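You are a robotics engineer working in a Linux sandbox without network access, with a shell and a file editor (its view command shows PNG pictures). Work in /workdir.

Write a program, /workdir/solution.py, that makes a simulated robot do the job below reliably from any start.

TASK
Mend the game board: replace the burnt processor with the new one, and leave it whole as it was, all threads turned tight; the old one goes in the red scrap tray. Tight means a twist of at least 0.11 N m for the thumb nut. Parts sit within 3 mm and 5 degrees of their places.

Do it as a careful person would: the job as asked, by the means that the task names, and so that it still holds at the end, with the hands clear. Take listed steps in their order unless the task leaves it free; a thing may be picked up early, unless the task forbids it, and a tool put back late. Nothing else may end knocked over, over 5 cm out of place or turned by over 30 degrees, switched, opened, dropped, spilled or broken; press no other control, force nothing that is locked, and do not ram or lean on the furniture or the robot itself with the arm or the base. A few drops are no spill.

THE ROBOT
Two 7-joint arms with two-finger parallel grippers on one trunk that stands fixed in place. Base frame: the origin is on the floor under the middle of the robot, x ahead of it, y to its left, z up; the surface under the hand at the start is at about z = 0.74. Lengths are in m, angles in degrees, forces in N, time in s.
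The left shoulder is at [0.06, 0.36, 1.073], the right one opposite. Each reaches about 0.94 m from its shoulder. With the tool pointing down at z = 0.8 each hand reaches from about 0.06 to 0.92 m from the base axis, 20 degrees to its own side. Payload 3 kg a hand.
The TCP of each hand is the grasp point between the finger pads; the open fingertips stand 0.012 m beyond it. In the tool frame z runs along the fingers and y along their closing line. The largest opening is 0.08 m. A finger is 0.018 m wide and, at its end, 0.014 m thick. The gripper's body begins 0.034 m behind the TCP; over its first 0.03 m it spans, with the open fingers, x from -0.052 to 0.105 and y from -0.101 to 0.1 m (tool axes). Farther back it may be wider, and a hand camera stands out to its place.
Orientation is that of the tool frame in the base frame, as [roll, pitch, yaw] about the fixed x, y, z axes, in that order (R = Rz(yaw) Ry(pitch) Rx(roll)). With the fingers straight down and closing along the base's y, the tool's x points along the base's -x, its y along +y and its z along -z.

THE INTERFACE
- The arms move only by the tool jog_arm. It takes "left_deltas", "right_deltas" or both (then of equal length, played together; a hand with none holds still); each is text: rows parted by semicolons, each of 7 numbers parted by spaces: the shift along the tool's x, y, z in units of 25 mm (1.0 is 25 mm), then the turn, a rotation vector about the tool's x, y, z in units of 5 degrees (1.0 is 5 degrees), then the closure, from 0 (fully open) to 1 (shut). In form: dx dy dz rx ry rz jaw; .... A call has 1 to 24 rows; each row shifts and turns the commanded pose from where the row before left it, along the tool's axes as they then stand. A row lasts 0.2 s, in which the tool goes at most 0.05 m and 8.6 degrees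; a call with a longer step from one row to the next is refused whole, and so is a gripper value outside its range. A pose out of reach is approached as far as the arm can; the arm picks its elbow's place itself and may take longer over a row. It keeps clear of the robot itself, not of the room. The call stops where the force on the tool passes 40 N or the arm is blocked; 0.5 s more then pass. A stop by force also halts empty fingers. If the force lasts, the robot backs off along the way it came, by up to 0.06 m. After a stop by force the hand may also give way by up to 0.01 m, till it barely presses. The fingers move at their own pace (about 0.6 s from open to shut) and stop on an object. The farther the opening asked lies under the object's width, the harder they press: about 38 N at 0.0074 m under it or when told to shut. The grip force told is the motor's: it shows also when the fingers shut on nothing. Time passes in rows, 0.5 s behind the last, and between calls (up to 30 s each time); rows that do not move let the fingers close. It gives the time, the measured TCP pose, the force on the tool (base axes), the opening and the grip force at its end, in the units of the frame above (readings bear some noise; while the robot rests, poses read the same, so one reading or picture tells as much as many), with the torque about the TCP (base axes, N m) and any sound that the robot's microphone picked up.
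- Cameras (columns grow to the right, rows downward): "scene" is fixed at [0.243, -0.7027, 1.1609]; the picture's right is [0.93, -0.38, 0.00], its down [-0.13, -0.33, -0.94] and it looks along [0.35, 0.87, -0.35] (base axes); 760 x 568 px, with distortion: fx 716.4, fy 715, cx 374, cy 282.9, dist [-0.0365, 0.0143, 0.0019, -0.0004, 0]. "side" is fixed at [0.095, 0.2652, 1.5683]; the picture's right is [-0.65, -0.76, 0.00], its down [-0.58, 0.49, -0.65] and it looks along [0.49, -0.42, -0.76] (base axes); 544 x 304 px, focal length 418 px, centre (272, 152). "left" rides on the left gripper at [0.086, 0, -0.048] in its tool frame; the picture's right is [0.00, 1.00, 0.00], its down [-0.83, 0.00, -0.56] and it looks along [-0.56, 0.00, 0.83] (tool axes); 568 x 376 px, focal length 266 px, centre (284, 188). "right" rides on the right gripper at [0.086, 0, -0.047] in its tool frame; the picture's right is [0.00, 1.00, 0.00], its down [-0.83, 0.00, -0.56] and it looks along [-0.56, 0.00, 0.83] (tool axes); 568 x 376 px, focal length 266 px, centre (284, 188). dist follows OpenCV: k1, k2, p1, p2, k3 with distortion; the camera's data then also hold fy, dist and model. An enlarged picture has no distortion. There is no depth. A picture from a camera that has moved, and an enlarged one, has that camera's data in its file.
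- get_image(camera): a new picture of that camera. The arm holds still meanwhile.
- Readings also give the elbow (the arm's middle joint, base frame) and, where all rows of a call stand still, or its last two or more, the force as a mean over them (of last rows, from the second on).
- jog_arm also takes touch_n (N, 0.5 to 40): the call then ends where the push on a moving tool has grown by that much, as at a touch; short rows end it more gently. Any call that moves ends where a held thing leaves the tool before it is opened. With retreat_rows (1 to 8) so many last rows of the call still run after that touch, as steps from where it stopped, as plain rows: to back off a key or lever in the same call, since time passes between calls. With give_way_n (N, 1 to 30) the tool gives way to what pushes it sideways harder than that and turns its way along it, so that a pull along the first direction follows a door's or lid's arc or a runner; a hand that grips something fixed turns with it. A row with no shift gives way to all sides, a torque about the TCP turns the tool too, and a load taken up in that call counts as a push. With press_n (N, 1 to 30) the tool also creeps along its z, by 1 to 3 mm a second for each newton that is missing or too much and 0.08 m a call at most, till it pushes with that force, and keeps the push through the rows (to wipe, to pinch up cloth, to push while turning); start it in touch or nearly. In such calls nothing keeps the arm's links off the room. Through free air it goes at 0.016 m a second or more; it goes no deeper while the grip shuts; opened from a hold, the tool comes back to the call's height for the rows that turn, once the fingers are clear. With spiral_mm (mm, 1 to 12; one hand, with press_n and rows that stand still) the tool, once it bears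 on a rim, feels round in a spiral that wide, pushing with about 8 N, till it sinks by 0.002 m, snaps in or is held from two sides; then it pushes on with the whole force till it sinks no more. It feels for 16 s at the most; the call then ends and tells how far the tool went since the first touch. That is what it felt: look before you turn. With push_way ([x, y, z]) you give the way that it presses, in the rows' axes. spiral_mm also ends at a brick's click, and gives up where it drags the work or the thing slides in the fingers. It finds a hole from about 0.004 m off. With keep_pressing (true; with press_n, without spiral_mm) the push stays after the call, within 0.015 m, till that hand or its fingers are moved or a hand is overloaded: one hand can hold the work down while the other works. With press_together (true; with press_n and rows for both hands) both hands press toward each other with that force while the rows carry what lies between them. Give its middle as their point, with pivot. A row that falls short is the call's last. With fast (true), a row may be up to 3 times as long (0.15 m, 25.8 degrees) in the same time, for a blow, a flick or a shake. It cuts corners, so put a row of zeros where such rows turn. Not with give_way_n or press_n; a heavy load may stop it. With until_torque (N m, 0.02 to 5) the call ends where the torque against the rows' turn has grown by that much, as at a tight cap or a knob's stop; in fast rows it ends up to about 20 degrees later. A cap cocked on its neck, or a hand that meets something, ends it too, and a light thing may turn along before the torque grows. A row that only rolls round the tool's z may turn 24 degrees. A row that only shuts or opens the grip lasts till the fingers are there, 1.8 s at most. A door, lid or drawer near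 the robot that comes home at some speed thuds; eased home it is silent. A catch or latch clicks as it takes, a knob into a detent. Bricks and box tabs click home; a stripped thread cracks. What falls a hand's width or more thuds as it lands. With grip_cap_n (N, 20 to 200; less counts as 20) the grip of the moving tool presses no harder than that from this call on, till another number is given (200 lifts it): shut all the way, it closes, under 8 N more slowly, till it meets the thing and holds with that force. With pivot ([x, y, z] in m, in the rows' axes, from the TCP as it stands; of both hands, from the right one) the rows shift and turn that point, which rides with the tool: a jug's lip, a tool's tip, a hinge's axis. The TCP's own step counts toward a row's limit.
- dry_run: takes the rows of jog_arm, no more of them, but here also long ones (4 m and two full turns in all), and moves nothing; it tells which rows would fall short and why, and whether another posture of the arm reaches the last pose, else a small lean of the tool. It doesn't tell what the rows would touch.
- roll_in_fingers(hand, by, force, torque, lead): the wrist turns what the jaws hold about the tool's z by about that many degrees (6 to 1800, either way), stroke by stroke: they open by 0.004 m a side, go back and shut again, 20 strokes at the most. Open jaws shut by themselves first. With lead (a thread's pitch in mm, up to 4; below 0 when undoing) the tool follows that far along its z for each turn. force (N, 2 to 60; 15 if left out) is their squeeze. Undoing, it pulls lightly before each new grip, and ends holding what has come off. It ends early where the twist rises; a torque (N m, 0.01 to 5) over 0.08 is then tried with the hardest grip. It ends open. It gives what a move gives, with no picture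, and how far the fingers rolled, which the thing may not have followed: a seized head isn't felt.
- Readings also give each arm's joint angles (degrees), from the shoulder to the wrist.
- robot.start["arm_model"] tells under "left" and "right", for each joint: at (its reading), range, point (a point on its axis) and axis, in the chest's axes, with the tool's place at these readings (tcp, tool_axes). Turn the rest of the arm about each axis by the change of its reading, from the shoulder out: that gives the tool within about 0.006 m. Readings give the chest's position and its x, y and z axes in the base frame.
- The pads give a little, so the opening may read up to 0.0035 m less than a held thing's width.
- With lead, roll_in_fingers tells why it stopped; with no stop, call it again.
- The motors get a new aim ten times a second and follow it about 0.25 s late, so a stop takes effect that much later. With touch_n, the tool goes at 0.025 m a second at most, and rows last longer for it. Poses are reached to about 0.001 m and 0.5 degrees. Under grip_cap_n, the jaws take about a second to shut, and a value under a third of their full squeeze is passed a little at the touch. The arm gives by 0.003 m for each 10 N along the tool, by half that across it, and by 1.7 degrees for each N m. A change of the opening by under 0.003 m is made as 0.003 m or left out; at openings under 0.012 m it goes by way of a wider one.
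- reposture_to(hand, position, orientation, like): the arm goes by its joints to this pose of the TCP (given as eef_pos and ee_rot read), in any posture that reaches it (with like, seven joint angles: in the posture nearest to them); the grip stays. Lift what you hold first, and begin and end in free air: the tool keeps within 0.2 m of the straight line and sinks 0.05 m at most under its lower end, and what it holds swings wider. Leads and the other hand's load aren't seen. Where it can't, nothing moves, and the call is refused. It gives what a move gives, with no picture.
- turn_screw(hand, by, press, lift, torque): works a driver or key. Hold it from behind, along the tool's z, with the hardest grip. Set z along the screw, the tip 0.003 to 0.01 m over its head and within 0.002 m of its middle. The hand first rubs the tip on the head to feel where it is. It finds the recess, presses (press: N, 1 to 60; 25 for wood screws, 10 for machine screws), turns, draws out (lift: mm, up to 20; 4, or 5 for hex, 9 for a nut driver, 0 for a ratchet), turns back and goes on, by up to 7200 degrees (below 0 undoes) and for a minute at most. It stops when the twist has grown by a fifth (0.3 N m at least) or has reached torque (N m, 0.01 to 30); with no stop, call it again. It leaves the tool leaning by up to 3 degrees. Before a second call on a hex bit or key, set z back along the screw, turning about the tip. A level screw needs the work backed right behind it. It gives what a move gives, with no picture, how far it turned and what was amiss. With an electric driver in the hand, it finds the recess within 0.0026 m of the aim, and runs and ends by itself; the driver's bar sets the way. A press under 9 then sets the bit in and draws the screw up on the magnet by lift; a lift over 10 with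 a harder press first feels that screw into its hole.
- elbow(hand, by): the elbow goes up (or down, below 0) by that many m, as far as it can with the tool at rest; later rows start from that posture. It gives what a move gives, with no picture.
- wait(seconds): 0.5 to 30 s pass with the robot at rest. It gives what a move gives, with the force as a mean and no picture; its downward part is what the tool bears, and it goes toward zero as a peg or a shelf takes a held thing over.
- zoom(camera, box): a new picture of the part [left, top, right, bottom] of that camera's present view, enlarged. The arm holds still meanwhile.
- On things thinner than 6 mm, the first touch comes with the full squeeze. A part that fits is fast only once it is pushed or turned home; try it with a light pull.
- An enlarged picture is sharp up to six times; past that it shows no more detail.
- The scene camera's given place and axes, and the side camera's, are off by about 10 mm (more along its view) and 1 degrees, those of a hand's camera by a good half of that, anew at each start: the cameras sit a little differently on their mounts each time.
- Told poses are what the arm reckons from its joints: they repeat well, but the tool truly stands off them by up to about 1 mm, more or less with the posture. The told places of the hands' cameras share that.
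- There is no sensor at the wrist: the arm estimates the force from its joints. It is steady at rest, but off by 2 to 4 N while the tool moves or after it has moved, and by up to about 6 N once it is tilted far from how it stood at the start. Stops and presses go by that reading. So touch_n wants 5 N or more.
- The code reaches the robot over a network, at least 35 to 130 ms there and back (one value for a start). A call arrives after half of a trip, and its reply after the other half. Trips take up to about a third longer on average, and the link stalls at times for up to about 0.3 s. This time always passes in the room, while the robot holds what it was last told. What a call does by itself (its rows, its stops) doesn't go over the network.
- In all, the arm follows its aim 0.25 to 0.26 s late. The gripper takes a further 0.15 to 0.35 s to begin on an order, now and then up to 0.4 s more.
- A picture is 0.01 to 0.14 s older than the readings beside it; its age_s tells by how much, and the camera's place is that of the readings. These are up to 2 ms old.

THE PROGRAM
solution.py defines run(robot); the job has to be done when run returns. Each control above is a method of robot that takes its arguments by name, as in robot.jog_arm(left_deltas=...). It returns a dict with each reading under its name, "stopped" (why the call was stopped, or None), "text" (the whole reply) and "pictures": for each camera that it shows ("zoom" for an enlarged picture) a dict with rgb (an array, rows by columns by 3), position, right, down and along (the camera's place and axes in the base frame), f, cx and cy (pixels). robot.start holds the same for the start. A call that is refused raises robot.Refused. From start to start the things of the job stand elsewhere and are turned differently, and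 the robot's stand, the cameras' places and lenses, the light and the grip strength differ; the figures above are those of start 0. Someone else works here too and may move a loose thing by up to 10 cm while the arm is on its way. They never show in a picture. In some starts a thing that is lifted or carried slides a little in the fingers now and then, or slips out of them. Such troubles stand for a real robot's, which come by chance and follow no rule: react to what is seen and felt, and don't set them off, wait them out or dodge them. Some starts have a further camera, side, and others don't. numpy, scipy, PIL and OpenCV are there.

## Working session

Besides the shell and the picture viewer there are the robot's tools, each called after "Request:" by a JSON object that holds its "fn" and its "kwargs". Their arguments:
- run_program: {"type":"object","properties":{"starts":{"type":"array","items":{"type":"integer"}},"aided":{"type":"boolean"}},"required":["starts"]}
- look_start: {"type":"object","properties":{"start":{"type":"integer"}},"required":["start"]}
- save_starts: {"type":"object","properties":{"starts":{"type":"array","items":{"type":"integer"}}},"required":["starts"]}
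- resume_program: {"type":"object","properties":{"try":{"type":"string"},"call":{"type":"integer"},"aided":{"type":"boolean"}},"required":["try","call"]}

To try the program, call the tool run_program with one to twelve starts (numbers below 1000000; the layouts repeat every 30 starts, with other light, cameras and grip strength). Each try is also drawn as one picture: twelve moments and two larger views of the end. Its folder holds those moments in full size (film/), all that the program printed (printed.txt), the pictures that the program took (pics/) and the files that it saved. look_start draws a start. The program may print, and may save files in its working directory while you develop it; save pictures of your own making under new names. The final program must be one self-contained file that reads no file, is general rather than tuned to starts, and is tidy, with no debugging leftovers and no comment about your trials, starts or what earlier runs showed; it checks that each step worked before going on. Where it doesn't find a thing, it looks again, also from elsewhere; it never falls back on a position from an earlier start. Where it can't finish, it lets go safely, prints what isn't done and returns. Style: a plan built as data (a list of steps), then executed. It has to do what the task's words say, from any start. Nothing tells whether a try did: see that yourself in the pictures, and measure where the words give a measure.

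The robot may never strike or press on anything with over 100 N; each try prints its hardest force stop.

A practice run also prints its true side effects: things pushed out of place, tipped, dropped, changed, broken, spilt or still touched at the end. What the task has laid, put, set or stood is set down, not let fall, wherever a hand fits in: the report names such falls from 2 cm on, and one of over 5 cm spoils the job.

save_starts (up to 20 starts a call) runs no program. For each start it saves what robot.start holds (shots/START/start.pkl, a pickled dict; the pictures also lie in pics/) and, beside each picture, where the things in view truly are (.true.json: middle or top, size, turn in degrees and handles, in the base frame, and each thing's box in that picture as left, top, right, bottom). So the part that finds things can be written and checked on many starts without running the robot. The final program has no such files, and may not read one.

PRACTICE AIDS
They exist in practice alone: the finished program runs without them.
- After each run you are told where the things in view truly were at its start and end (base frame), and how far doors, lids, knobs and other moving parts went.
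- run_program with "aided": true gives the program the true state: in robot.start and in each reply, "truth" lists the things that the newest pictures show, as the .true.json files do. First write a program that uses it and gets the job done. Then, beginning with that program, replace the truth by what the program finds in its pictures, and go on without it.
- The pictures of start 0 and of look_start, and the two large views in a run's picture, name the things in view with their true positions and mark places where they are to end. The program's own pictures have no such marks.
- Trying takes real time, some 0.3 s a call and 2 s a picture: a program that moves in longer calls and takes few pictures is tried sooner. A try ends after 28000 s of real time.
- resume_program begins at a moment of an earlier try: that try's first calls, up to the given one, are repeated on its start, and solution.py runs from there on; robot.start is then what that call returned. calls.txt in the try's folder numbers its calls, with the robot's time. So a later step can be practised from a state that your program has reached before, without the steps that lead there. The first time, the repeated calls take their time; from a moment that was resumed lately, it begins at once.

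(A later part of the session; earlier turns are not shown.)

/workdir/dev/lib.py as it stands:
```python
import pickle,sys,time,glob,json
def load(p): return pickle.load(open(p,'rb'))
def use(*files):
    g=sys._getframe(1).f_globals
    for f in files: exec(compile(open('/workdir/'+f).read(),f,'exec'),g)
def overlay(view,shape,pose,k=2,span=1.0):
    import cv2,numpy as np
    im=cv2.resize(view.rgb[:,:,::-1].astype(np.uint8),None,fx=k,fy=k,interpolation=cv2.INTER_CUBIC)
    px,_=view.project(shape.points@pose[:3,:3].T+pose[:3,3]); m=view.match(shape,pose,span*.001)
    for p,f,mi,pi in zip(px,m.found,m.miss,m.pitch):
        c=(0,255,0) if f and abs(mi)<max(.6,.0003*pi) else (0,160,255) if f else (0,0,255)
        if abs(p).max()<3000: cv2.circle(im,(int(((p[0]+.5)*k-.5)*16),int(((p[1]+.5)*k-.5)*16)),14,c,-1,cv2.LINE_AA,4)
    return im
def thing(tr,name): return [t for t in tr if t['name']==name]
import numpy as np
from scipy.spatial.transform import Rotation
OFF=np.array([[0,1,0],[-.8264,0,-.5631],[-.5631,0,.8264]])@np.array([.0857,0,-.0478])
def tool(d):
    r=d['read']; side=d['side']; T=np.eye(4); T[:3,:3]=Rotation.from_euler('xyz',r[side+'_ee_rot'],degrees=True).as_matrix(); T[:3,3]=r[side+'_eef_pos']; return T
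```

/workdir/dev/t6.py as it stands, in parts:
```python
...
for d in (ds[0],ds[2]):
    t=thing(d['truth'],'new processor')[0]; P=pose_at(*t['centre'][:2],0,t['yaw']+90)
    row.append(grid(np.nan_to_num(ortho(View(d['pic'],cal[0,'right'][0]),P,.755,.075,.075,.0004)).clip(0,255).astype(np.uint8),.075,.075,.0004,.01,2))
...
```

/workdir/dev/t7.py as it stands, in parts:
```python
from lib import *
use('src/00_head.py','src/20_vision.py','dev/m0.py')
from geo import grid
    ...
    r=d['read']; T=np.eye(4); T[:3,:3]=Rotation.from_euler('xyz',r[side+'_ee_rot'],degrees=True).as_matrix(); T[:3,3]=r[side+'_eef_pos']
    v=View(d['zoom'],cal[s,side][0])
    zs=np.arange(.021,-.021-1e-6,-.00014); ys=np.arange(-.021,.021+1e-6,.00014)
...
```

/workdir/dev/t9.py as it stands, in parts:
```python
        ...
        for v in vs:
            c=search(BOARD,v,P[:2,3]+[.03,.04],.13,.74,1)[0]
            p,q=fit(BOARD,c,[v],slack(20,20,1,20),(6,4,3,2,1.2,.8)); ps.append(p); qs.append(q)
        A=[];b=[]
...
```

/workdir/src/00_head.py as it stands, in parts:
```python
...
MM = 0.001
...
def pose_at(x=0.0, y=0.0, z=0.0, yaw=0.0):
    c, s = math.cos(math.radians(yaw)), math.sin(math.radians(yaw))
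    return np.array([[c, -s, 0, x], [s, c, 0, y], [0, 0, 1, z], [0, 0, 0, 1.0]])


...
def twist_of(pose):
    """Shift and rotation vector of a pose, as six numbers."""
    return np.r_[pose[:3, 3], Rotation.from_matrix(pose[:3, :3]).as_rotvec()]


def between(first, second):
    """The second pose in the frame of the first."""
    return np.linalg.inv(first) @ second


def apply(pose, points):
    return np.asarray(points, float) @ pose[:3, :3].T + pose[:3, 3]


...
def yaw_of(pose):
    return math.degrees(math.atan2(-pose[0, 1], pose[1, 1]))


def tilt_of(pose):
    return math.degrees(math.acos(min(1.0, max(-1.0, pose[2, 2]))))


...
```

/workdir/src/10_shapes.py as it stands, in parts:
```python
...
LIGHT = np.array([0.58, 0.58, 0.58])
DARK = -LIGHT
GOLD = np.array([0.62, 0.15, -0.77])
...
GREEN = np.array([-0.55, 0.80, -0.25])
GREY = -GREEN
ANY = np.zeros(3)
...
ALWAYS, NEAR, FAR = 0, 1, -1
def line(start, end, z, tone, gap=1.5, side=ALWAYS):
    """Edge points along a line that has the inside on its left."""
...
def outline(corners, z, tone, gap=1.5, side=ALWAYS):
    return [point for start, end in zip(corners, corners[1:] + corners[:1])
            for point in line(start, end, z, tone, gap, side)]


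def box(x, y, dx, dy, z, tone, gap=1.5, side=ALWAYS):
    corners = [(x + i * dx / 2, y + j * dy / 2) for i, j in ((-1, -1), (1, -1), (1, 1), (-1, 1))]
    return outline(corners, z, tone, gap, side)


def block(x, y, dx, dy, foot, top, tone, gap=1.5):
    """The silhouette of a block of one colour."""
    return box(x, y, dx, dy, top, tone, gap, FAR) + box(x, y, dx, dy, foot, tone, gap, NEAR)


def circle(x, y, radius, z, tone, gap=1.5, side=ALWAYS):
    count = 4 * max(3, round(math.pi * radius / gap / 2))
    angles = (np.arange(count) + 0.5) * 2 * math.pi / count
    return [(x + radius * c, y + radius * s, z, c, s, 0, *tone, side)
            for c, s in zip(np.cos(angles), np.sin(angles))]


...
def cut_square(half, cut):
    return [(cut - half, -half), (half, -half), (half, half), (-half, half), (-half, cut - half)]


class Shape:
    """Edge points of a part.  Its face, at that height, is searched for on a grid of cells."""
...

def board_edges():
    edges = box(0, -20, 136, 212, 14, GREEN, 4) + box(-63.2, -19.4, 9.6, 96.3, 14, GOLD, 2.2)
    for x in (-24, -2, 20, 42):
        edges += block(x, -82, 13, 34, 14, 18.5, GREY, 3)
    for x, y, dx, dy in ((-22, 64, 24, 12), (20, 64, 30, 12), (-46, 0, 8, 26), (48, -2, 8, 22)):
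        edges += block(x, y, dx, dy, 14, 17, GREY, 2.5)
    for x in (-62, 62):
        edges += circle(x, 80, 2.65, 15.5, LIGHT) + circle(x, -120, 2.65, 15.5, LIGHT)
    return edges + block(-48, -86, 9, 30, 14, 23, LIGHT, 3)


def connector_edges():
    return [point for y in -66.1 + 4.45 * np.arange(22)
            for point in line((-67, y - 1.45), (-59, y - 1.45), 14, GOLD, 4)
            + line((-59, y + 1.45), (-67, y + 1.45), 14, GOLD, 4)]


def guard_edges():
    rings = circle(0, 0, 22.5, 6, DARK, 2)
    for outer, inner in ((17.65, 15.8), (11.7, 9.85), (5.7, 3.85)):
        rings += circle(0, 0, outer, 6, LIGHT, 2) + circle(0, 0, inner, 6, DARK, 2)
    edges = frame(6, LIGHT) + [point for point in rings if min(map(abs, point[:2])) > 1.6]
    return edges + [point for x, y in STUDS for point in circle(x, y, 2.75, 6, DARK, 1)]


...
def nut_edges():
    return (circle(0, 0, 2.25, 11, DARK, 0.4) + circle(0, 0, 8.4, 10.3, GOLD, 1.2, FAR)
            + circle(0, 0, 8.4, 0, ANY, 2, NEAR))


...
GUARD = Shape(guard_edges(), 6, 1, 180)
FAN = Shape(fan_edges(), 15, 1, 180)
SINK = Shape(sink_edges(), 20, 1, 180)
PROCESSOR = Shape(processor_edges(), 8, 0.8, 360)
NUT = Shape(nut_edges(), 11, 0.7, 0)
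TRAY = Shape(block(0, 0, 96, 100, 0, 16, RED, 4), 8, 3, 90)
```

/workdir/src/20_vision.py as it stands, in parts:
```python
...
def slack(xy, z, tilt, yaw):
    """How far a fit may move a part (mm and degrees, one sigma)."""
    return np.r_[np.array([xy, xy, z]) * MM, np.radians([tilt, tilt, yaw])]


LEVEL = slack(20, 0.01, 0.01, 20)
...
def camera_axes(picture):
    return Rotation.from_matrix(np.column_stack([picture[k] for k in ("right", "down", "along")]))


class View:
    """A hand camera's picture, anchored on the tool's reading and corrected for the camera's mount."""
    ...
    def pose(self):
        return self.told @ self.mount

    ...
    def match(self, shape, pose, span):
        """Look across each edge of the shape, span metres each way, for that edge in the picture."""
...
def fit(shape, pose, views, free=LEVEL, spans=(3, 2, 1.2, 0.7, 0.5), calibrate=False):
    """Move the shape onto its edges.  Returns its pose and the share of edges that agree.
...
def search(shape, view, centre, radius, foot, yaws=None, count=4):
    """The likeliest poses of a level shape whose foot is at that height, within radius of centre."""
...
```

```bash
cd /workdir/dev; sed -i 's/c=search(BOARD,v,P\[:2,3\]+\[.03,.04\],.13,.74,1)\[0\]/c=search(BOARD,v,P[:2,3],.03,.74,[yaw_of(P)],1)[0][1]/; s/(6,4,3,2,1.2,.8)/(7,5,4,3,2,2,1.2,.8)/' t9.py; python3 t9.py | grep -v std | cut -c1-150
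cat > t3.py <<'E'
from lib import *
use('src/00_head.py','src/10_shapes.py','src/20_vision.py')
np.set_printoptions(precision=2,suppress=True,linewidth=170)
def mk(d,k,M): return View(d[k],tool(d)[:3,3],OFF,M)
def hidden(v,P,pts):
    cam=apply(np.linalg.inv(P),v.pose[:3,3]); h=np.zeros(len(pts),bool)
    for z in np.arange(.026,.078,.005):
        q=pts+(cam-pts)*((z-pts[:,2])/(cam[2]-pts[:,2]))[:,None]
        h|=(abs(q[:,:2]).max(1)<.029)&(pts[:,2]<z)
    return h
def opt(name,fn,x,V,spans=(1.5,1.2,.8,.6,.6),occl=True):
    x=np.array(x,float)
    for span in spans:
        sh=Shape(fn(*x),0,1,360); n=len(sh.points)
        dP=[]
        for i in range(len(x)):
            y=x.copy(); y[i]+=1e-4; e=np.array(fn(*y))[:,:3]*MM
            dP.append((e-sh.points)/1e-4 if len(e)==n else np.zeros((n,3)))
        dP=np.array(dP); A=[];b=[];w=[];tot=0
        for v,P in V:
            m=v.match(sh,P,span*MM); vis=m.seen&~(hidden(v,P,sh.points)&occl); ok=m.found&vis&(m.pitch>700); tot+=(vis&(m.pitch>700)).sum()
            A.append(np.einsum('nk,pnk->np',m.motion[ok,:3],dP[:,ok])); b.append(m.miss[ok]); w.append(m.reach[ok]); v.blurred={}
        A=np.vstack(A);b=np.concatenate(b);w=np.concatenate(w); st=np.zeros(len(x))
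        for t in (1,.7,.5,.4,.4):
            W=1/(1+((b-A@st)/(t*w))**2)**2/w**2
            st=np.linalg.solve(A.T@(W[:,None]*A)+1e-2*np.eye(len(x)),A.T@(W*b))
        x+=st
    print(name,x,'n',len(b),'found %.2f good %.2f'%(len(b)/tot,(abs(b-A@st)<.4*w).sum()/tot))
    return x
if __name__=='__main__':
    cal=load('/tmp/v/cal1.pkl'); V=[]
    for s in (0,2,4,7,11):
        for d in load(f'/workdir/runs/011_start{s}/data.pkl'):
            if d['tag'] in('board','tilt'):
                M,P=cal[s,d['side']]
                for k in('pic','zoom'): V.append((mk(d,k,M),P))
    B=V[::2]; Z=V[1::2]
    opt('pcb',lambda x,y,dx,dy,z:box(x,y,dx,dy,z,GREEN,6),[0,-20,136,212,14],B)
    opt('conn',lambda y0,p,w,x1,z:[e for i in range(22) for e in line((-67,y0+i*p-w/2),(x1-1,y0+i*p-w/2),z,GOLD,4)+line((x1,y0+i*p-1),(x1,y0+i*p+1),z,GOLD,4)+line((x1-1,y0+i*p+w/2),(-67,y0+i*p+w/2),z,GOLD,4)],[-66.1,4.45,2.9,-58.3,14],B)
    opt('game',lambda x,p,y,dx,dy,a,b:[e for i in range(4) for e in block(x+i*p,y,dx,dy,a,b,GREY,3)],[-24,22,-82,13,34,14,18.5],B)
    for p in ([-22,64,24,12],[20,64,30,12],[-46,0,8,26],[48,-2,8,22]): opt('chip',lambda x,y,dx,dy,b:block(x,y,dx,dy,14,b,GREY,2),p+[17],B)
    opt('screw',lambda x,y,dy,r,z:[e for i in(1,-1) for j in(1,-1) for e in circle(i*x,y+j*dy,r,z,LIGHT)],[62,-20,100,2.65,15.5],B)
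    opt('plug',lambda x,y,dx,dy,z:block(x,y,dx,dy,14,z,LIGHT,2),[-48,-86,9,30,23],B)
    opt('nuthole',lambda a,x,y,h,z:[e for s in(1,-1) for e in circle(a*s+x,-a*s+y,h,z,DARK)],[20,0,0,2.2,77],Z,(1,.7,.5,.4),False)
    opt('nutrim',lambda r,z:[e for s in(1,-1) for e in circle(20*s,-20*s,r,z,GOLD,1,FAR)],[8.4,76.3],Z,(1,.7,.5,.4),False)
    opt('nutfoot',lambda r,z:[e for s in(1,-1) for e in circle(20*s,-20*s,r,z,ANY,1,NEAR)],[8.4,66],Z,(1,.7,.5,.4),False)
E
python3 t3.py
sed -i "s/use('src\/00_head.py','src\/20_vision.py','dev\/m0.py')/use('src\/00_head.py','src\/10_shapes.py','src\/20_vision.py')/; s/cal0/cal1/; s/v=View(d\['zoom'\],cal\[s,side\]\[0\])/v=View(d['zoom'],T[:3,3],OFF,cal[s,side][0])/" t7.py; python3 t7.py | sed 's/np.float64//g'
```

```text
0 left mount [-0.21 -1.95 -3.61] [ 0.3  -0.03 -0.01] pose err [ 0.1  -0.14] 0.37 q 0.54 [0.6  0.58 0.59 0.56 0.46 0.62 0.62] 0.5s
    mean [-0.06  0.03 -0.02  0.02  0.55 -0.06  0.46 -0.01  0.79  0.    0.04  0.71  0.05 -0.02  0.62]
0 right mount [0.05 4.12 8.39] [0.05 0.08 0.09] pose err [ 0.34 -0.34] 0.12 q 0.58 [0.63 0.59 0.58 0.72 0.45 0.66 0.63] 0.4s
    mean [-0.06  0.02 -0.08  0.01  0.6  -0.06  0.41 -0.13  0.8  -0.01  0.08  0.72 -0.02  0.05  0.62]
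2 left mount [ 3.34 -2.42 -1.91] [ 0.02 -0.35 -0.31] pose err [0.14 0.25] -0.13 q 0.54 [0.68 0.58 0.61 0.49 0.58 0.67 0.43] 0.4s
    mean [ 0.03  0.03  0.06  0.02  0.55 -0.09  0.49  0.18  0.81 -0.17  0.07  0.74 -0.05 -0.07  0.66]
2 right mount [-4.67 -0.78  0.24] [-0.25 -0.82 -0.37] pose err [-0.01 -0.42] -0.6 q 0.54 [0.58 0.55 0.58 0.61 0.53 0.66 0.52] 0.4s
    mean [-0.01 -0.01  0.    0.02  0.56 -0.06  0.52  0.09  0.8  -0.01  0.27  0.69  0.05  0.23  0.61]
4 left mount [-4.53 -2.21 -6.09] [-0.32 -0.1   0.06] pose err [ 0.05 -0.23] 0.09 q 0.60 [0.77 0.69 0.65 0.67 0.43 0.6  0.61] 0.4s
    mean [-0.03 -0.03 -0.03  0.    0.61 -0.11  0.55  0.21  0.8   0.06  0.09  0.67  0.19  0.01  0.62]
4 right mount [-1.03 -0.05 -9.65] [-0.46 -0.35 -0.22] pose err [-0.41  0.49] 0.6 q 0.62 [0.79 0.72 0.52 0.67 0.47 0.65 0.65] 0.4s
    mean [-0.   -0.04 -0.01  0.    0.63 -0.21  0.4  -0.01  0.81 -0.16  0.08  0.63 -0.15  0.02  0.65]
7 left mount [-2.65 -1.21  8.3 ] [ 0.32 -0.52 -0.19] pose err [ 0.46 -0.74] -0.62 q 0.61 [0.74 0.68 0.67 0.58 0.47 0.65 0.65] 0.4s
    mean [ 0.01 -0.    0.04 -0.01  0.61 -0.17  0.53  0.16  0.81 -0.13  0.08  0.64 -0.06 -0.03  0.64]
7 right mount [-2.09 -1.59  1.99] [0.26 0.04 0.14] pose err [ 0.5  -0.74] -0.72 q 0.59 [0.71 0.67 0.61 0.7  0.49 0.65 0.58] 0.4s
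    mean [ 0.01  0.02  0.01  0.    0.61 -0.14  0.43  0.17  0.82 -0.05  0.14  0.6   0.03  0.06  0.63]
11 left mount [-4.23 -3.81  5.1 ] [0.24 0.22 0.14] pose err [-0.14 -0.66] 0.07 q 0.59 [0.7  0.68 0.64 0.68 0.49 0.66 0.62] 0.4s
    mean [ 0.    0.07  0.05  0.01  0.62 -0.19  0.4   0.18  0.81 -0.13 -0.05  0.71 -0.07 -0.16  0.66]
11 right mount [-0.48 -5.26  4.44] [-0.1  -0.05 -0.11] pose err [ 0.03 -1.84] -0.41 q 0.52 [0.67 0.63 0.45 0.69 0.42 0.57 0.6 ] 0.4s
    mean [-0.    0.01  0.02 -0.    0.54 -0.18  0.42  0.03  0.81 -0.12  0.14  0.67 -0.1   0.05  0.64]
pcb [ -0.   -19.98 135.68 212.47  13.88] n 6366 found 0.79 good 0.66
conn [-66.22   4.46   2.41 -58.3   14.02] n 6754 found 0.98 good 0.89
game [-24.06  22.04 -82.31  15.2   34.37  15.01  16.05] n 9054 found 0.92 good 0.77
chip [-21.97  64.09  23.59  14.31  16.12] n 2697 found 0.95 good 0.73
chip [20.13 64.08 29.55 14.27 16.  ] n 2910 found 0.91 good 0.72
chip [-46.     0.18  10.42  25.55  15.6 ] n 1730 found 0.90 good 0.70
chip [48.03 -1.98 10.36 21.63 15.85] n 1130 found 0.93 good 0.72
screw [ 62.04 -19.91 100.09   2.64  15.53] n 3298 found 0.99 good 0.86
plug [-48.04 -86.03   9.    29.91  22.95] n 2651 found 0.94 good 0.82
nuthole [20.01 -0.03  0.07  2.24 77.19] n 2053 found 0.95 good 0.63
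nutrim [ 8.68 76.71] n 4872 found 0.91 good 0.49
nutfoot [ 7.85 65.53] n 2687 found 0.66 good 0.28
0 left tip z [(9.31), (9.45)] gap centre -0.56 width 19.46 0.0199 [ 89.2  -0.1 -49.9]
2 left tip z [(9.31), (9.03)] gap centre 0.21 width 18.76 0.02 [ 88.8   3.3 -48. ]
4 left tip z [(8.89), (9.03)] gap centre -0.07 width 19.04 0.02 [ 90.9  -4.5 -51.7]
7 left tip z [(9.59), (9.31)] gap centre -0.35 width 19.04 0.0199 [ 82.1  -2.7 -40.2]
11 left tip z [(9.45), (9.31)] gap centre -0.49 width 18.76 0.0199 [ 86.   -4.4 -41.4]
0 right tip z [(9.31), (9.17)] gap centre 0.63 width 19.04 0.0199 [ 77.5   0.2 -43.3]
2 right tip z [(8.61), (8.61)] gap centre -0.14 width 18.90 0.02 [ 86.2  -4.8 -47.2]
4 right tip z [(9.03), (9.31)] gap centre 0.14 width 18.90 0.02 [ 91.1  -1.  -55.9]
7 right tip z [(9.17), (9.17)] gap centre -0.42 width 19.18 0.0199 [ 85.9  -2.2 -45.3]
11 right tip z [(9.45), (9.45)] gap centre 1.26 width 15.82 0.0199 [ 87.5  -0.5 -41.2]
```

```bash
cd /workdir; python3 - <<'E'
p='/workdir/src/10_shapes.py'; s=open(p).read()
a=s.index('def board_edges'); b=s.index('def guard_edges')
s=s[:a]+'''def board_edges():
    edges = box(0, -20, 135.8, 212.3, 14, GREEN, 4) + box(-63.2, -19.4, 9.7, 96.1, 14, GOLD, 2.2)
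    chips = [(x, -82.2, 15.2, 34.4) for x in (-24, -2, 20, 42)]
    chips += [(-22, 64, 23.6, 14.3), (20, 64, 29.6, 14.3), (-46, 0, 10.4, 25.6), (48, -2, 10.4, 21.6)]
    for chip in chips:
        edges += box(*chip, 15.2, GREY, 3)
    for x in (-62, 62):
        edges += circle(x, 80, 2.65, 15.5, LIGHT) + circle(x, -120, 2.65, 15.5, LIGHT)
    return edges + block(-48, -86, 9, 30, 14, 23, LIGHT, 3)


def connector_edges():
    return [point for y in -66.22 + 4.46 * np.arange(22)
            for point in line((-67, y - 1.2), (-59, y - 1.2), 14, GOLD, 4)
            + line((-59, y + 1.2), (-67, y + 1.2), 14, GOLD, 4)]


'''+s[b:]
s=s.replace("circle(0, 0, 8.4, 10.3, GOLD, 1.2, FAR)","circle(0, 0, 8.5, 10.5, GOLD, 1.2, FAR)").replace("circle(0, 0, 8.4, 0, ANY, 2, NEAR)","circle(0, 0, 8.4, 0, GOLD, 2, NEAR)")
open(p,'w').write(s)
E
cd dev; python3 t9.py >/dev/null; cat > t12.py <<'E'
from lib import *
use('src/00_head.py','src/10_shapes.py','src/20_vision.py')
np.set_printoptions(precision=2,suppress=True,linewidth=170)
cal=load('/tmp/v/cal1.pkl')
def mk(f,side='right'):
    p=load(f'/workdir/runs/{f}.pkl'); tcp=p['position']-camera_axes(p).apply(OFF)
    v=View(p,tcp,OFF,cal[0,side][0]); v.tcp=tcp; return v
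ims=[]
for f,sh,z in [('008_start0/guard_a',GUARD,.8),('008_start0/guard_d',GUARD,.74),('008_start0/fan_a',FAN,.785),('008_start0/fan_d',FAN,.74),('008_start0/sink_a',SINK,.765),('008_start0/sink_d',SINK,.74),
    ('008_start0/cpu_a',PROCESSOR,.757),('009_start0/new_f',PROCESSOR,.757),('009_start0/scrap_b',PROCESSOR,.744),('008_start0/nut1',NUT,.74),('008_start0/nut2',NUT,.74),('009_start0/scrap_a',TRAY,.74)]:
    side='left' if 'scrap' in f else 'right'
    v=mk(f,side); vz=mk(f+'z',side); t=time.time()
    cs=search(sh,v,v.tcp[:2]+[.02,.02],.12,z,count=3); t=time.time()-t
    o=''
    for sc,c in cs:
        p,q=fit(sh,c,[v],LEVEL,(3*sh.cell/MM,2*sh.cell/MM,1.2,.7)); o+='%.2f>%.2f '%(sc,q)
    p,q=fit(sh,cs[0][1],[v],LEVEL,(3*sh.cell/MM,2*sh.cell/MM,1.2,.7))
    p1,q1=fit(sh,p,[vz],LEVEL,(1.2,.7,.5,.4)); p2,q2=fit(sh,p1,[vz],slack(20,20,10,20),(1,.7,.5,.4,.4))
    print(f[11:],'%.1fs'%t,o,'zoom',twist_of(between(p,p1))[:2]*1e3,'%.2f'%q1,'free',twist_of(between(p1,p2))[:3]*1e3,np.degrees(twist_of(between(p1,p2))[3:]),'%.2f'%q2,'yaw %.1f'%yaw_of(p1))
    ims.append(cv2.resize(overlay(vz,sh,p1,2),None,fx=.45,fy=.45,interpolation=cv2.INTER_AREA))
cv2.imwrite('/tmp/v/a.png',np.vstack([np.hstack(ims[i:i+3]) for i in(0,3,6,9)]))
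E
python3 t12.py
```

```text
guard_a 0.1s 0.77>0.90 0.26>0.21 0.22>0.22  zoom [-0.1  -0.04] 0.86 free [ 0.5   0.01 -0.77] [ 0.05  0.09 -0.2 ] 0.95 yaw 0.8
guard_d 0.1s 0.84>0.98 0.23>0.20 0.21>0.28  zoom [-0.07 -0.06] 0.98 free [ 0.22  0.   -0.38] [-0.02  0.08  0.04] 1.00 yaw -0.3
fan_a 0.2s 0.79>0.73 0.45>0.72 0.39>0.19  zoom [-0.13 -0.05] 0.94 free [ 0.45 -0.01 -0.68] [-0.11  0.11 -0.1 ] 0.97 yaw 0.2
fan_d 0.2s 0.93>0.95 0.53>0.38 0.50>0.19  zoom [-0.1  -0.15] 1.00 free [ 0.34  0.   -0.47] [-0.09  0.11  0.  ] 1.00 yaw -0.3
sink_a 0.1s 0.45>0.73 0.41>0.65 0.38>0.61  zoom [-0.03  0.09] 0.86 free [ 0.74 -0.17 -1.22] [ 0.   -0.04 -0.08] 0.97 yaw 0.5
sink_d 0.1s 0.41>0.73 0.39>0.89 0.38>0.65  zoom [-0.09  0.26] 0.78 free [ 0.61  0.13 -0.79] [ 0.1  -0.2   0.06] 0.77 yaw 0.4
cpu_a 0.4s 0.70>0.66 0.53>0.65 0.48>0.57  zoom [ 0.06 -0.45] 0.86 free [-0.02  0.04 -0.11] [ 0.4   0.45 -0.02] 0.85 yaw 1.0
new_f 0.3s 0.66>0.94 0.46>0.42 0.44>0.42  zoom [0.18 0.08] 0.82 free [ 0.56 -0.09 -1.64] [-0.13  1.1  -0.19] 0.97 yaw 0.3
scrap_b 0.4s 0.85>0.69 0.58>0.30 0.54>0.34  zoom [-0.11 -0.29] 0.80 free [-1.04  0.16  1.45] [ 0.07 -0.1   0.57] 0.85 yaw -18.4
nut1 0.1s 0.83>0.55 0.53>0.52 0.47>0.25  zoom [-0.67 -0.19] 0.73 free [-0.4  -0.05  0.96] [-0.3  -1.43 -0.  ] 0.84 yaw -0.0
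nut2 0.1s 0.85>0.60 0.84>0.52 0.51>0.51  zoom [0. 0.] 0.00 free [0. 0. 0.] [-0.  0. -0.] 0.00 yaw 0.0
scrap_a 0.0s 0.73>0.45 0.72>0.50 0.71>0.51  zoom [-0.19 -0.15] 0.44 free [ 0.   -0.01  0.01] [ 0.04 -0.11  0.02] 0.44 yaw 71.8
```

View /tmp/v/a.png

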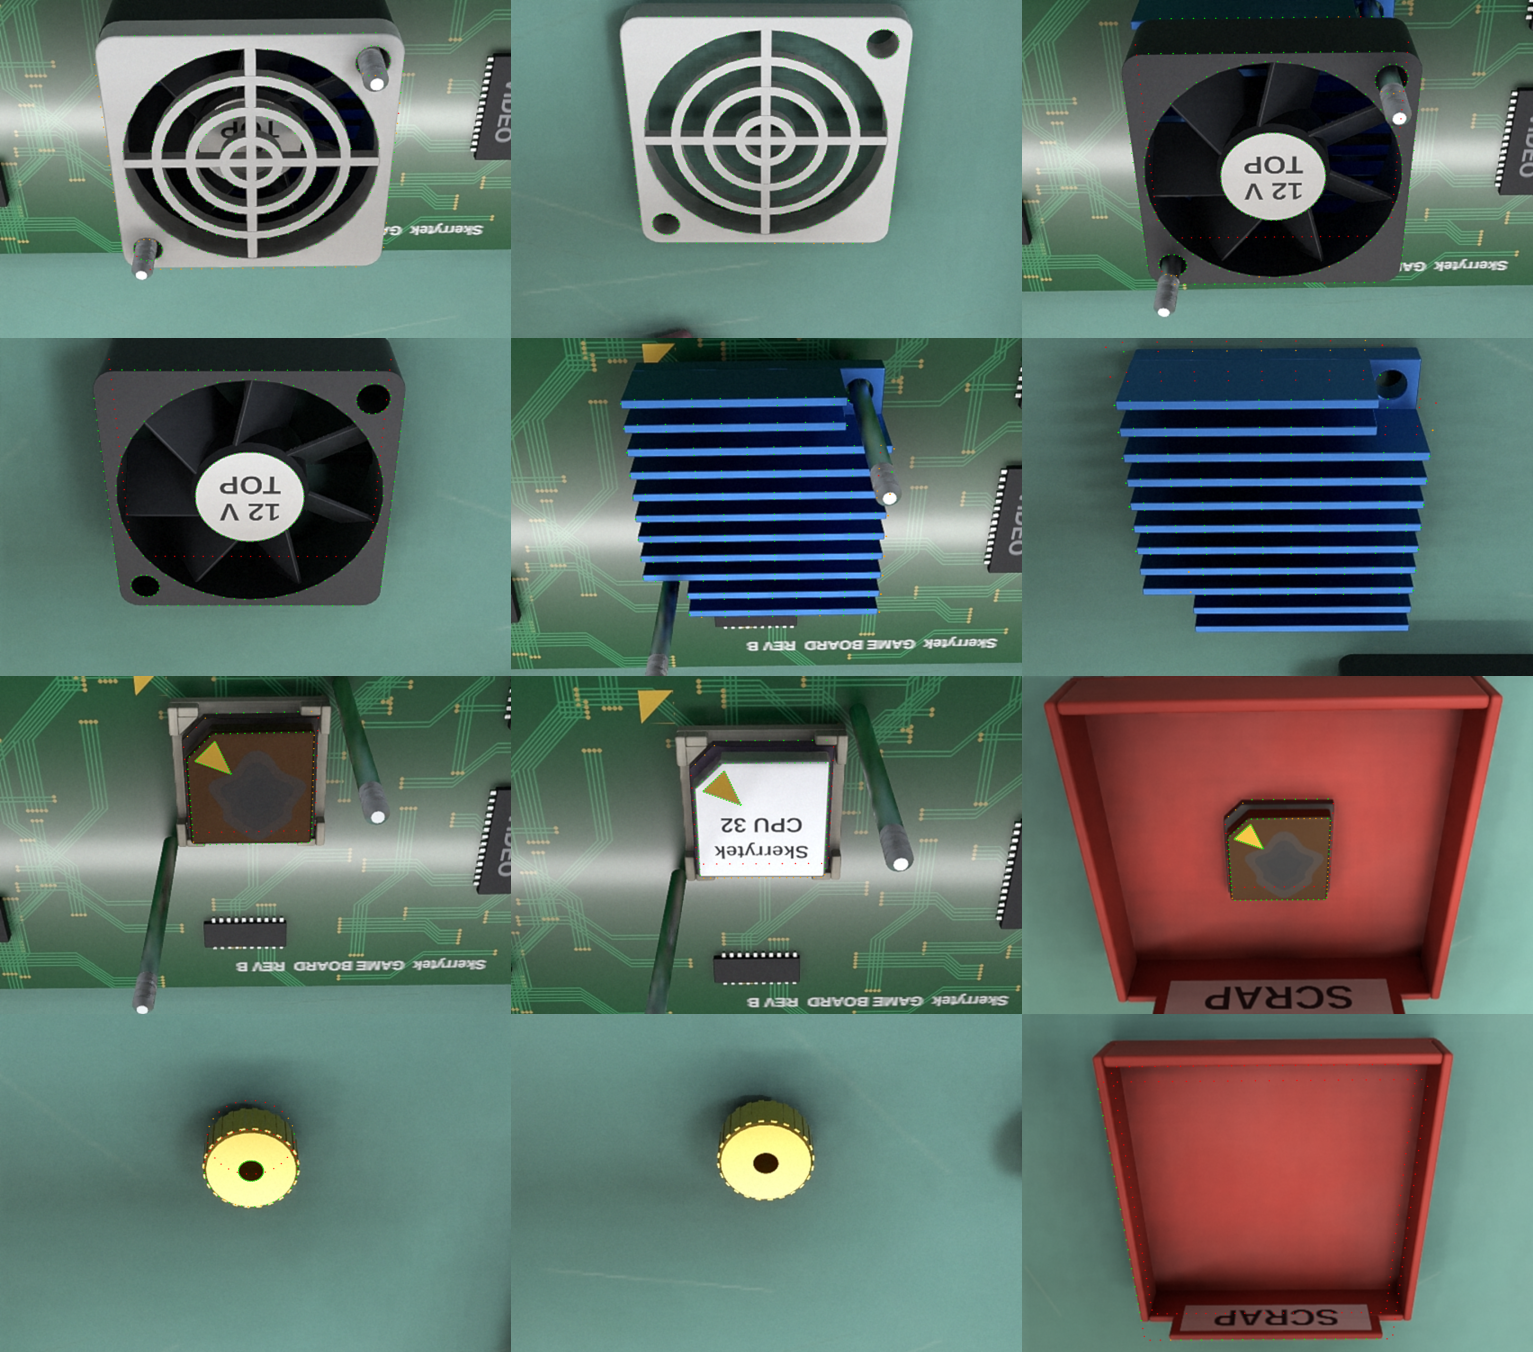

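```bash
cd /workdir/dev; cat > t13.py <<'E'
from t3 import *
cal=load('/tmp/v/cal1.pkl'); V=[]
for s in (0,2,4,7,11):
    ds=[d for d in load(f'/workdir/runs/011_start{s}/data.pkl') if d['tag']=='new']
    M=cal[s,'right'][0]; t=thing(ds[0]['truth'],'new processor')[0]; P=pose_at(*t['centre'][:2],.752,t['yaw']+90)
    r=[]
    for d in ds:
        v=mk(d,'pic',M); cs=search(PROCESSOR,v,P[:2,3],.1,.752,count=2); z=mk(d,'zoom',M)
        p,q=fit(PROCESSOR,cs[0][1],[z],LEVEL,(2,1.2,.7,.5,.4)); p2,q2=fit(PROCESSOR,p,[z],slack(20,20,10,20),(1,.7,.5,.4,.4))
        r.append([cs[0][0],cs[1][0],*twist_of(between(P,p))[:2]*1e3,yaw_of(p)-yaw_of(P),q,between(p,p2)[2,3]*1e3,tilt_of(p2),q2]); V.append((z,p))
    if s in(0,4): print(np.array(r))
opt('lid',lambda h,c,z:outline(cut_square(h,c),z,ANY),[13.6,5.7,8],V,(.7,.5,.4),False)
opt('lid far',lambda h,c:outline(cut_square(h,c),8,ANY,1.5,FAR),[13.6,5.7],V,(.7,.5,.4),False)
opt('lid near',lambda h,c:outline(cut_square(h,c),8,ANY,1.5,NEAR),[13.6,5.7],V,(.7,.5,.4),False)
opt('base',lambda h,c:outline(cut_square(h,c),0,DARK,1.5,NEAR),[15,6.3],V,(1,.7,.5,.4),False)
opt('tri',lambda a,b,c:outline([(-a, -b), (-b, -a), (-c, -c)], 8, GOLD, 0.6),[12,7.4,4.1],V,(.7,.5,.4),False)
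def mk2(f,side='right'):
    p=load(f'/workdir/runs/{f}.pkl'); tcp=p['position']-camera_axes(p).apply(OFF)
    v=View(p,tcp,OFF,cal[0,side][0]); v.tcp=tcp; v.yaw=math.degrees(math.atan2(p['along'][1],p['along'][0])); return v
ims=[]
for f,sh,dz in [('008_start0/guard_c',GUARD,13.5),('008_start0/fan_c',FAN,16),('008_start0/sink_c',SINK,19),('008_start0/cpu_bz',PROCESSOR,15.5),('009_start0/new_az',PROCESSOR,15.5),('009_start0/new_dz',PROCESSOR,15.5),
   ('008_start0/held1z',NUT,13.8),('009_start0/nut_ez',NUT,14),('009_start0/nut_fz',NUT,14)]:
    v=mk2(f); P=pose_at(*v.tcp-[0,0,dz*MM],v.yaw)
    p1,q1=fit(sh,P,[v],LEVEL,(2,1.5,1.2,.7,.5,.4)); p2,q2=fit(sh,p1,[v],slack(5,5,.01,3),(1,.7,.5,.4,.4)); p3,q3=fit(sh,p1,[v],slack(5,5,10,3),(1,.7,.5,.4,.4))
    print(f[11:],twist_of(between(P,p1))[:2]*1e3,'%.2f'%q1,'z',twist_of(between(P,p2))[:3]*1e3,'%.2f'%q2,'free',twist_of(between(P,p3))[:3]*1e3,np.degrees(twist_of(between(P,p3))[3:]),'%.2f'%q3)
    ims.append(cv2.resize(overlay(v,sh,p2,2),None,fx=.45,fy=.45,interpolation=cv2.INTER_AREA))
cv2.imwrite('/tmp/v/a.png',np.vstack([np.hstack(ims[i:i+3]) for i in(0,3,6)]))
E
python3 t13.py
```

```text
[[ 0.84  0.53 -0.16  0.1  -0.07  0.81 -0.6   1.84  0.94]
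 [ 0.87  0.58  0.03 -0.35  0.24  0.8  -0.11  1.21  0.94]
 [ 0.87  0.57 -0.38  0.01 -0.56  0.89 -0.75  0.62  0.89]
 [ 0.82  0.49 -0.63 -0.03  0.    0.88  0.08  0.73  0.88]]
[[ 0.82  0.63  0.05  0.73  0.89  0.81 -0.82  1.36  0.97]
 [ 0.85  0.58  0.34  0.88  1.15  0.77 -0.84  0.72  0.92]
 [ 0.84  0.49 -0.32  1.26  0.69  0.76 -0.84  0.77  0.92]
 [ 0.83  0.54 -0.71  0.25  0.73  0.8   2.94  2.28  0.79]]
lid [13.53  5.71  7.92] n 1380 found 1.00 good 0.84
lid far [13.5   5.63] n 795 found 1.00 good 0.75
lid near [13.57  5.8 ] n 585 found 1.00 good 0.95
base [15.01  6.15] n 348 found 0.56 good 0.42
tri [11.98  7.37  4.2 ] n 780 found 1.00 good 0.96
guard_c [-1.44  0.52] 0.38 z [-0.14  0.2  -1.05] 0.72 free [ 0.21  0.23 -1.27] [-0.01 -0.29 -0.45] 0.73
fan_c [-2.05  0.02] 0.32 z [-0.64  0.22 -1.1 ] 0.88 free [-0.7   0.21 -1.08] [-0.05  0.06 -0.26] 0.89
sink_c [-0.58 -0.14] 0.59 z [ 0.58  0.22 -0.66] 0.84 free [ 0.47  0.2  -0.65] [-0.11  0.17  0.05] 0.88
cpu_bz [ 1.15 -0.23] 0.18 z [ 3.14 -0.55 -1.46] 0.20 free [ 3.12 -0.53 -1.21] [-0.67 -1.22 -5.09] 0.21
new_az [-0.45  0.4 ] 0.61 z [ 0.9   0.2  -1.04] 0.86 free [ 0.55  0.19 -0.81] [-0.    0.45  0.27] 0.86
new_dz [-0.55  0.36] 0.69 z [ 0.85  0.18 -0.99] 0.89 free [ 0.42  0.17 -0.74] [-0.09  0.38  0.45] 0.91
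held1z [0.84 0.17] 0.65 z [-1.65  0.18  1.46] 0.72 free [ 1.43  0.15 -0.12] [-0.17 -2.06  0.  ] 0.79
nut_ez [0.22 0.21] 0.67 z [-2.32  0.18  1.49] 0.73 free [ 0.95  0.2  -0.26] [-0.08 -1.83 -0.  ] 0.79
nut_fz [1.02 0.21] 0.68 z [-1.6   0.2   1.52] 0.74 free [ 1.46  0.17 -0.08] [-0.17 -1.83 -0.  ] 0.79
```

```bash
cd /workdir; python3 - <<'E'
import pickle
D=pickle.load(open('runs/011_start2/data.pkl','rb'))
for d in D[3:9]+D[15:21]:
    r=d['read']; s=d['side']; print(s,r[s+'_ee_rot'][2],r[s+'_joint angles'][6],[ (k,v) for k,v in r.items() if 'allow' in k])
st=pickle.load(open('shots/2/start.pkl','rb')); print([k for k in st]); print(st['arm_model']['left'].keys() if isinstance(st['arm_model']['left'],dict) else st['arm_model']['left'][0])
E
grep -rh "left the tool\|come off\|out of reach" runs/*/log.txt runs/*/printed.txt | cut -c1-420 | sort | uniq | head -8
```

```text
left -179.9 28.3 [("left joints allow a turn about the tool's z of", [230.0, -90.0])]
left -179.9 32.1 [("left joints allow a turn about the tool's z of", [280.0, -90.0])]
left 119.9 -26.2 [("left joints allow a turn about the tool's z of", [220.0, -150.0])]
left 60.0 -85.7 [("left joints allow a turn about the tool's z of", [160.0, -210.0])]
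left 0.2 -141.3 [("left joints allow a turn about the tool's z of", [100.0, -270.0])]
left 0.2 -150.2 [("left joints allow a turn about the tool's z of", [90.0, -270.0])]
right 180.0 53.7 [("right joints allow a turn about the tool's z of", [70.0, -290.0])]
right 180.0 55.0 [("right joints allow a turn about the tool's z of", [100.0, -290.0])]
right -120.2 0.4 [("right joints allow a turn about the tool's z of", [160.0, -230.0])]
right -60.1 -55.8 [("right joints allow a turn about the tool's z of", [190.0, -170.0])]
right -0.1 -110.2 [("right joints allow a turn about the tool's z of", [280.0, -110.0])]
right -0.1 -112.9 [("right joints allow a turn about the tool's z of", [250.0, -110.0])]
['stopped', 'text', 'time', 'left_eef_pos', 'left_ee_rot', 'left_ft_force', 'left_moment', 'left_width', 'left_grasp_force', 'left_joint angles', 'left_elbow', 'right_eef_pos', 'right_ee_rot', 'right_ft_force', 'right_moment', 'right_width', 'right_grasp_force', 'right_joint angles', 'right_elbow', 'chest position', 'chest axes', 'pictures', 'arm_model']
dict_keys(['at', 'range', 'point', 'axis', 'slides', 'tcp', 'tool_axes'])
     ['right hand out of reach, approached as far as the arm can: row 1 (row 1: joint 2, 7 at its end (1 is at the shoulder); short by 0.018 m and 7.0 degrees)']
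    ['fingers rolled: -810.0', 'strokes: 5', 'stopped: it has come off its thread and is still held']
    ['right hand out of reach, approached as far as the arm can: row 6 (row 6: joint 7 at its end (1 is at the shoulder); short by 0.0 m and 21.0 degrees)', "right joints allow a turn about the tool's z of: [0.0, -360.0]"]
STOP stopped in row 6 (right hand): the held thing left the tool; the commanded pose is now the measured one
lift t=175.6 [0.4857 0.0036 0.8403] err [0. 0. 0.] [179.5, 0.2, -179.9] F [-0.6 -0.3 -1.3] M [0.02, -0.14, 0.03] w 0.0432 g 0.2 j7 84.8 stopped in row 6 (right hand): the held thing left the tool; the commanded pose is now the measured one
roll t=172.4 [ 0.5063 -0.0187  0.8285] err [-0.1 -1.7  5.2] [179.9, 0.4, 84.8] F [-0.1  1.6 -2.4] M [-0.2, -0.11, -0.04] w 0.0153 g 18.9 j7 -186.3 it has come off its thread and is still held
roll t=204.1 [0.4655 0.0225 0.8307] [179.6, -0.2, 90.3] F [ 1.2 -0.3 -1. ] M [0.05, 0.08, -0.04] w 0.0161 g 18.1 stop: it has come off its thread and is still held
roll t=83.9 [0.4657 0.0236 0.8265] err [-0.7  0.6  3.4] [179.9, 0.0, 84.8] F [-0.4  0.  -1.2] M [0.02, -0.11, -0.03] w 0.0154 g 17.9 j7 -186.9 it has come off its thread and is still held
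```

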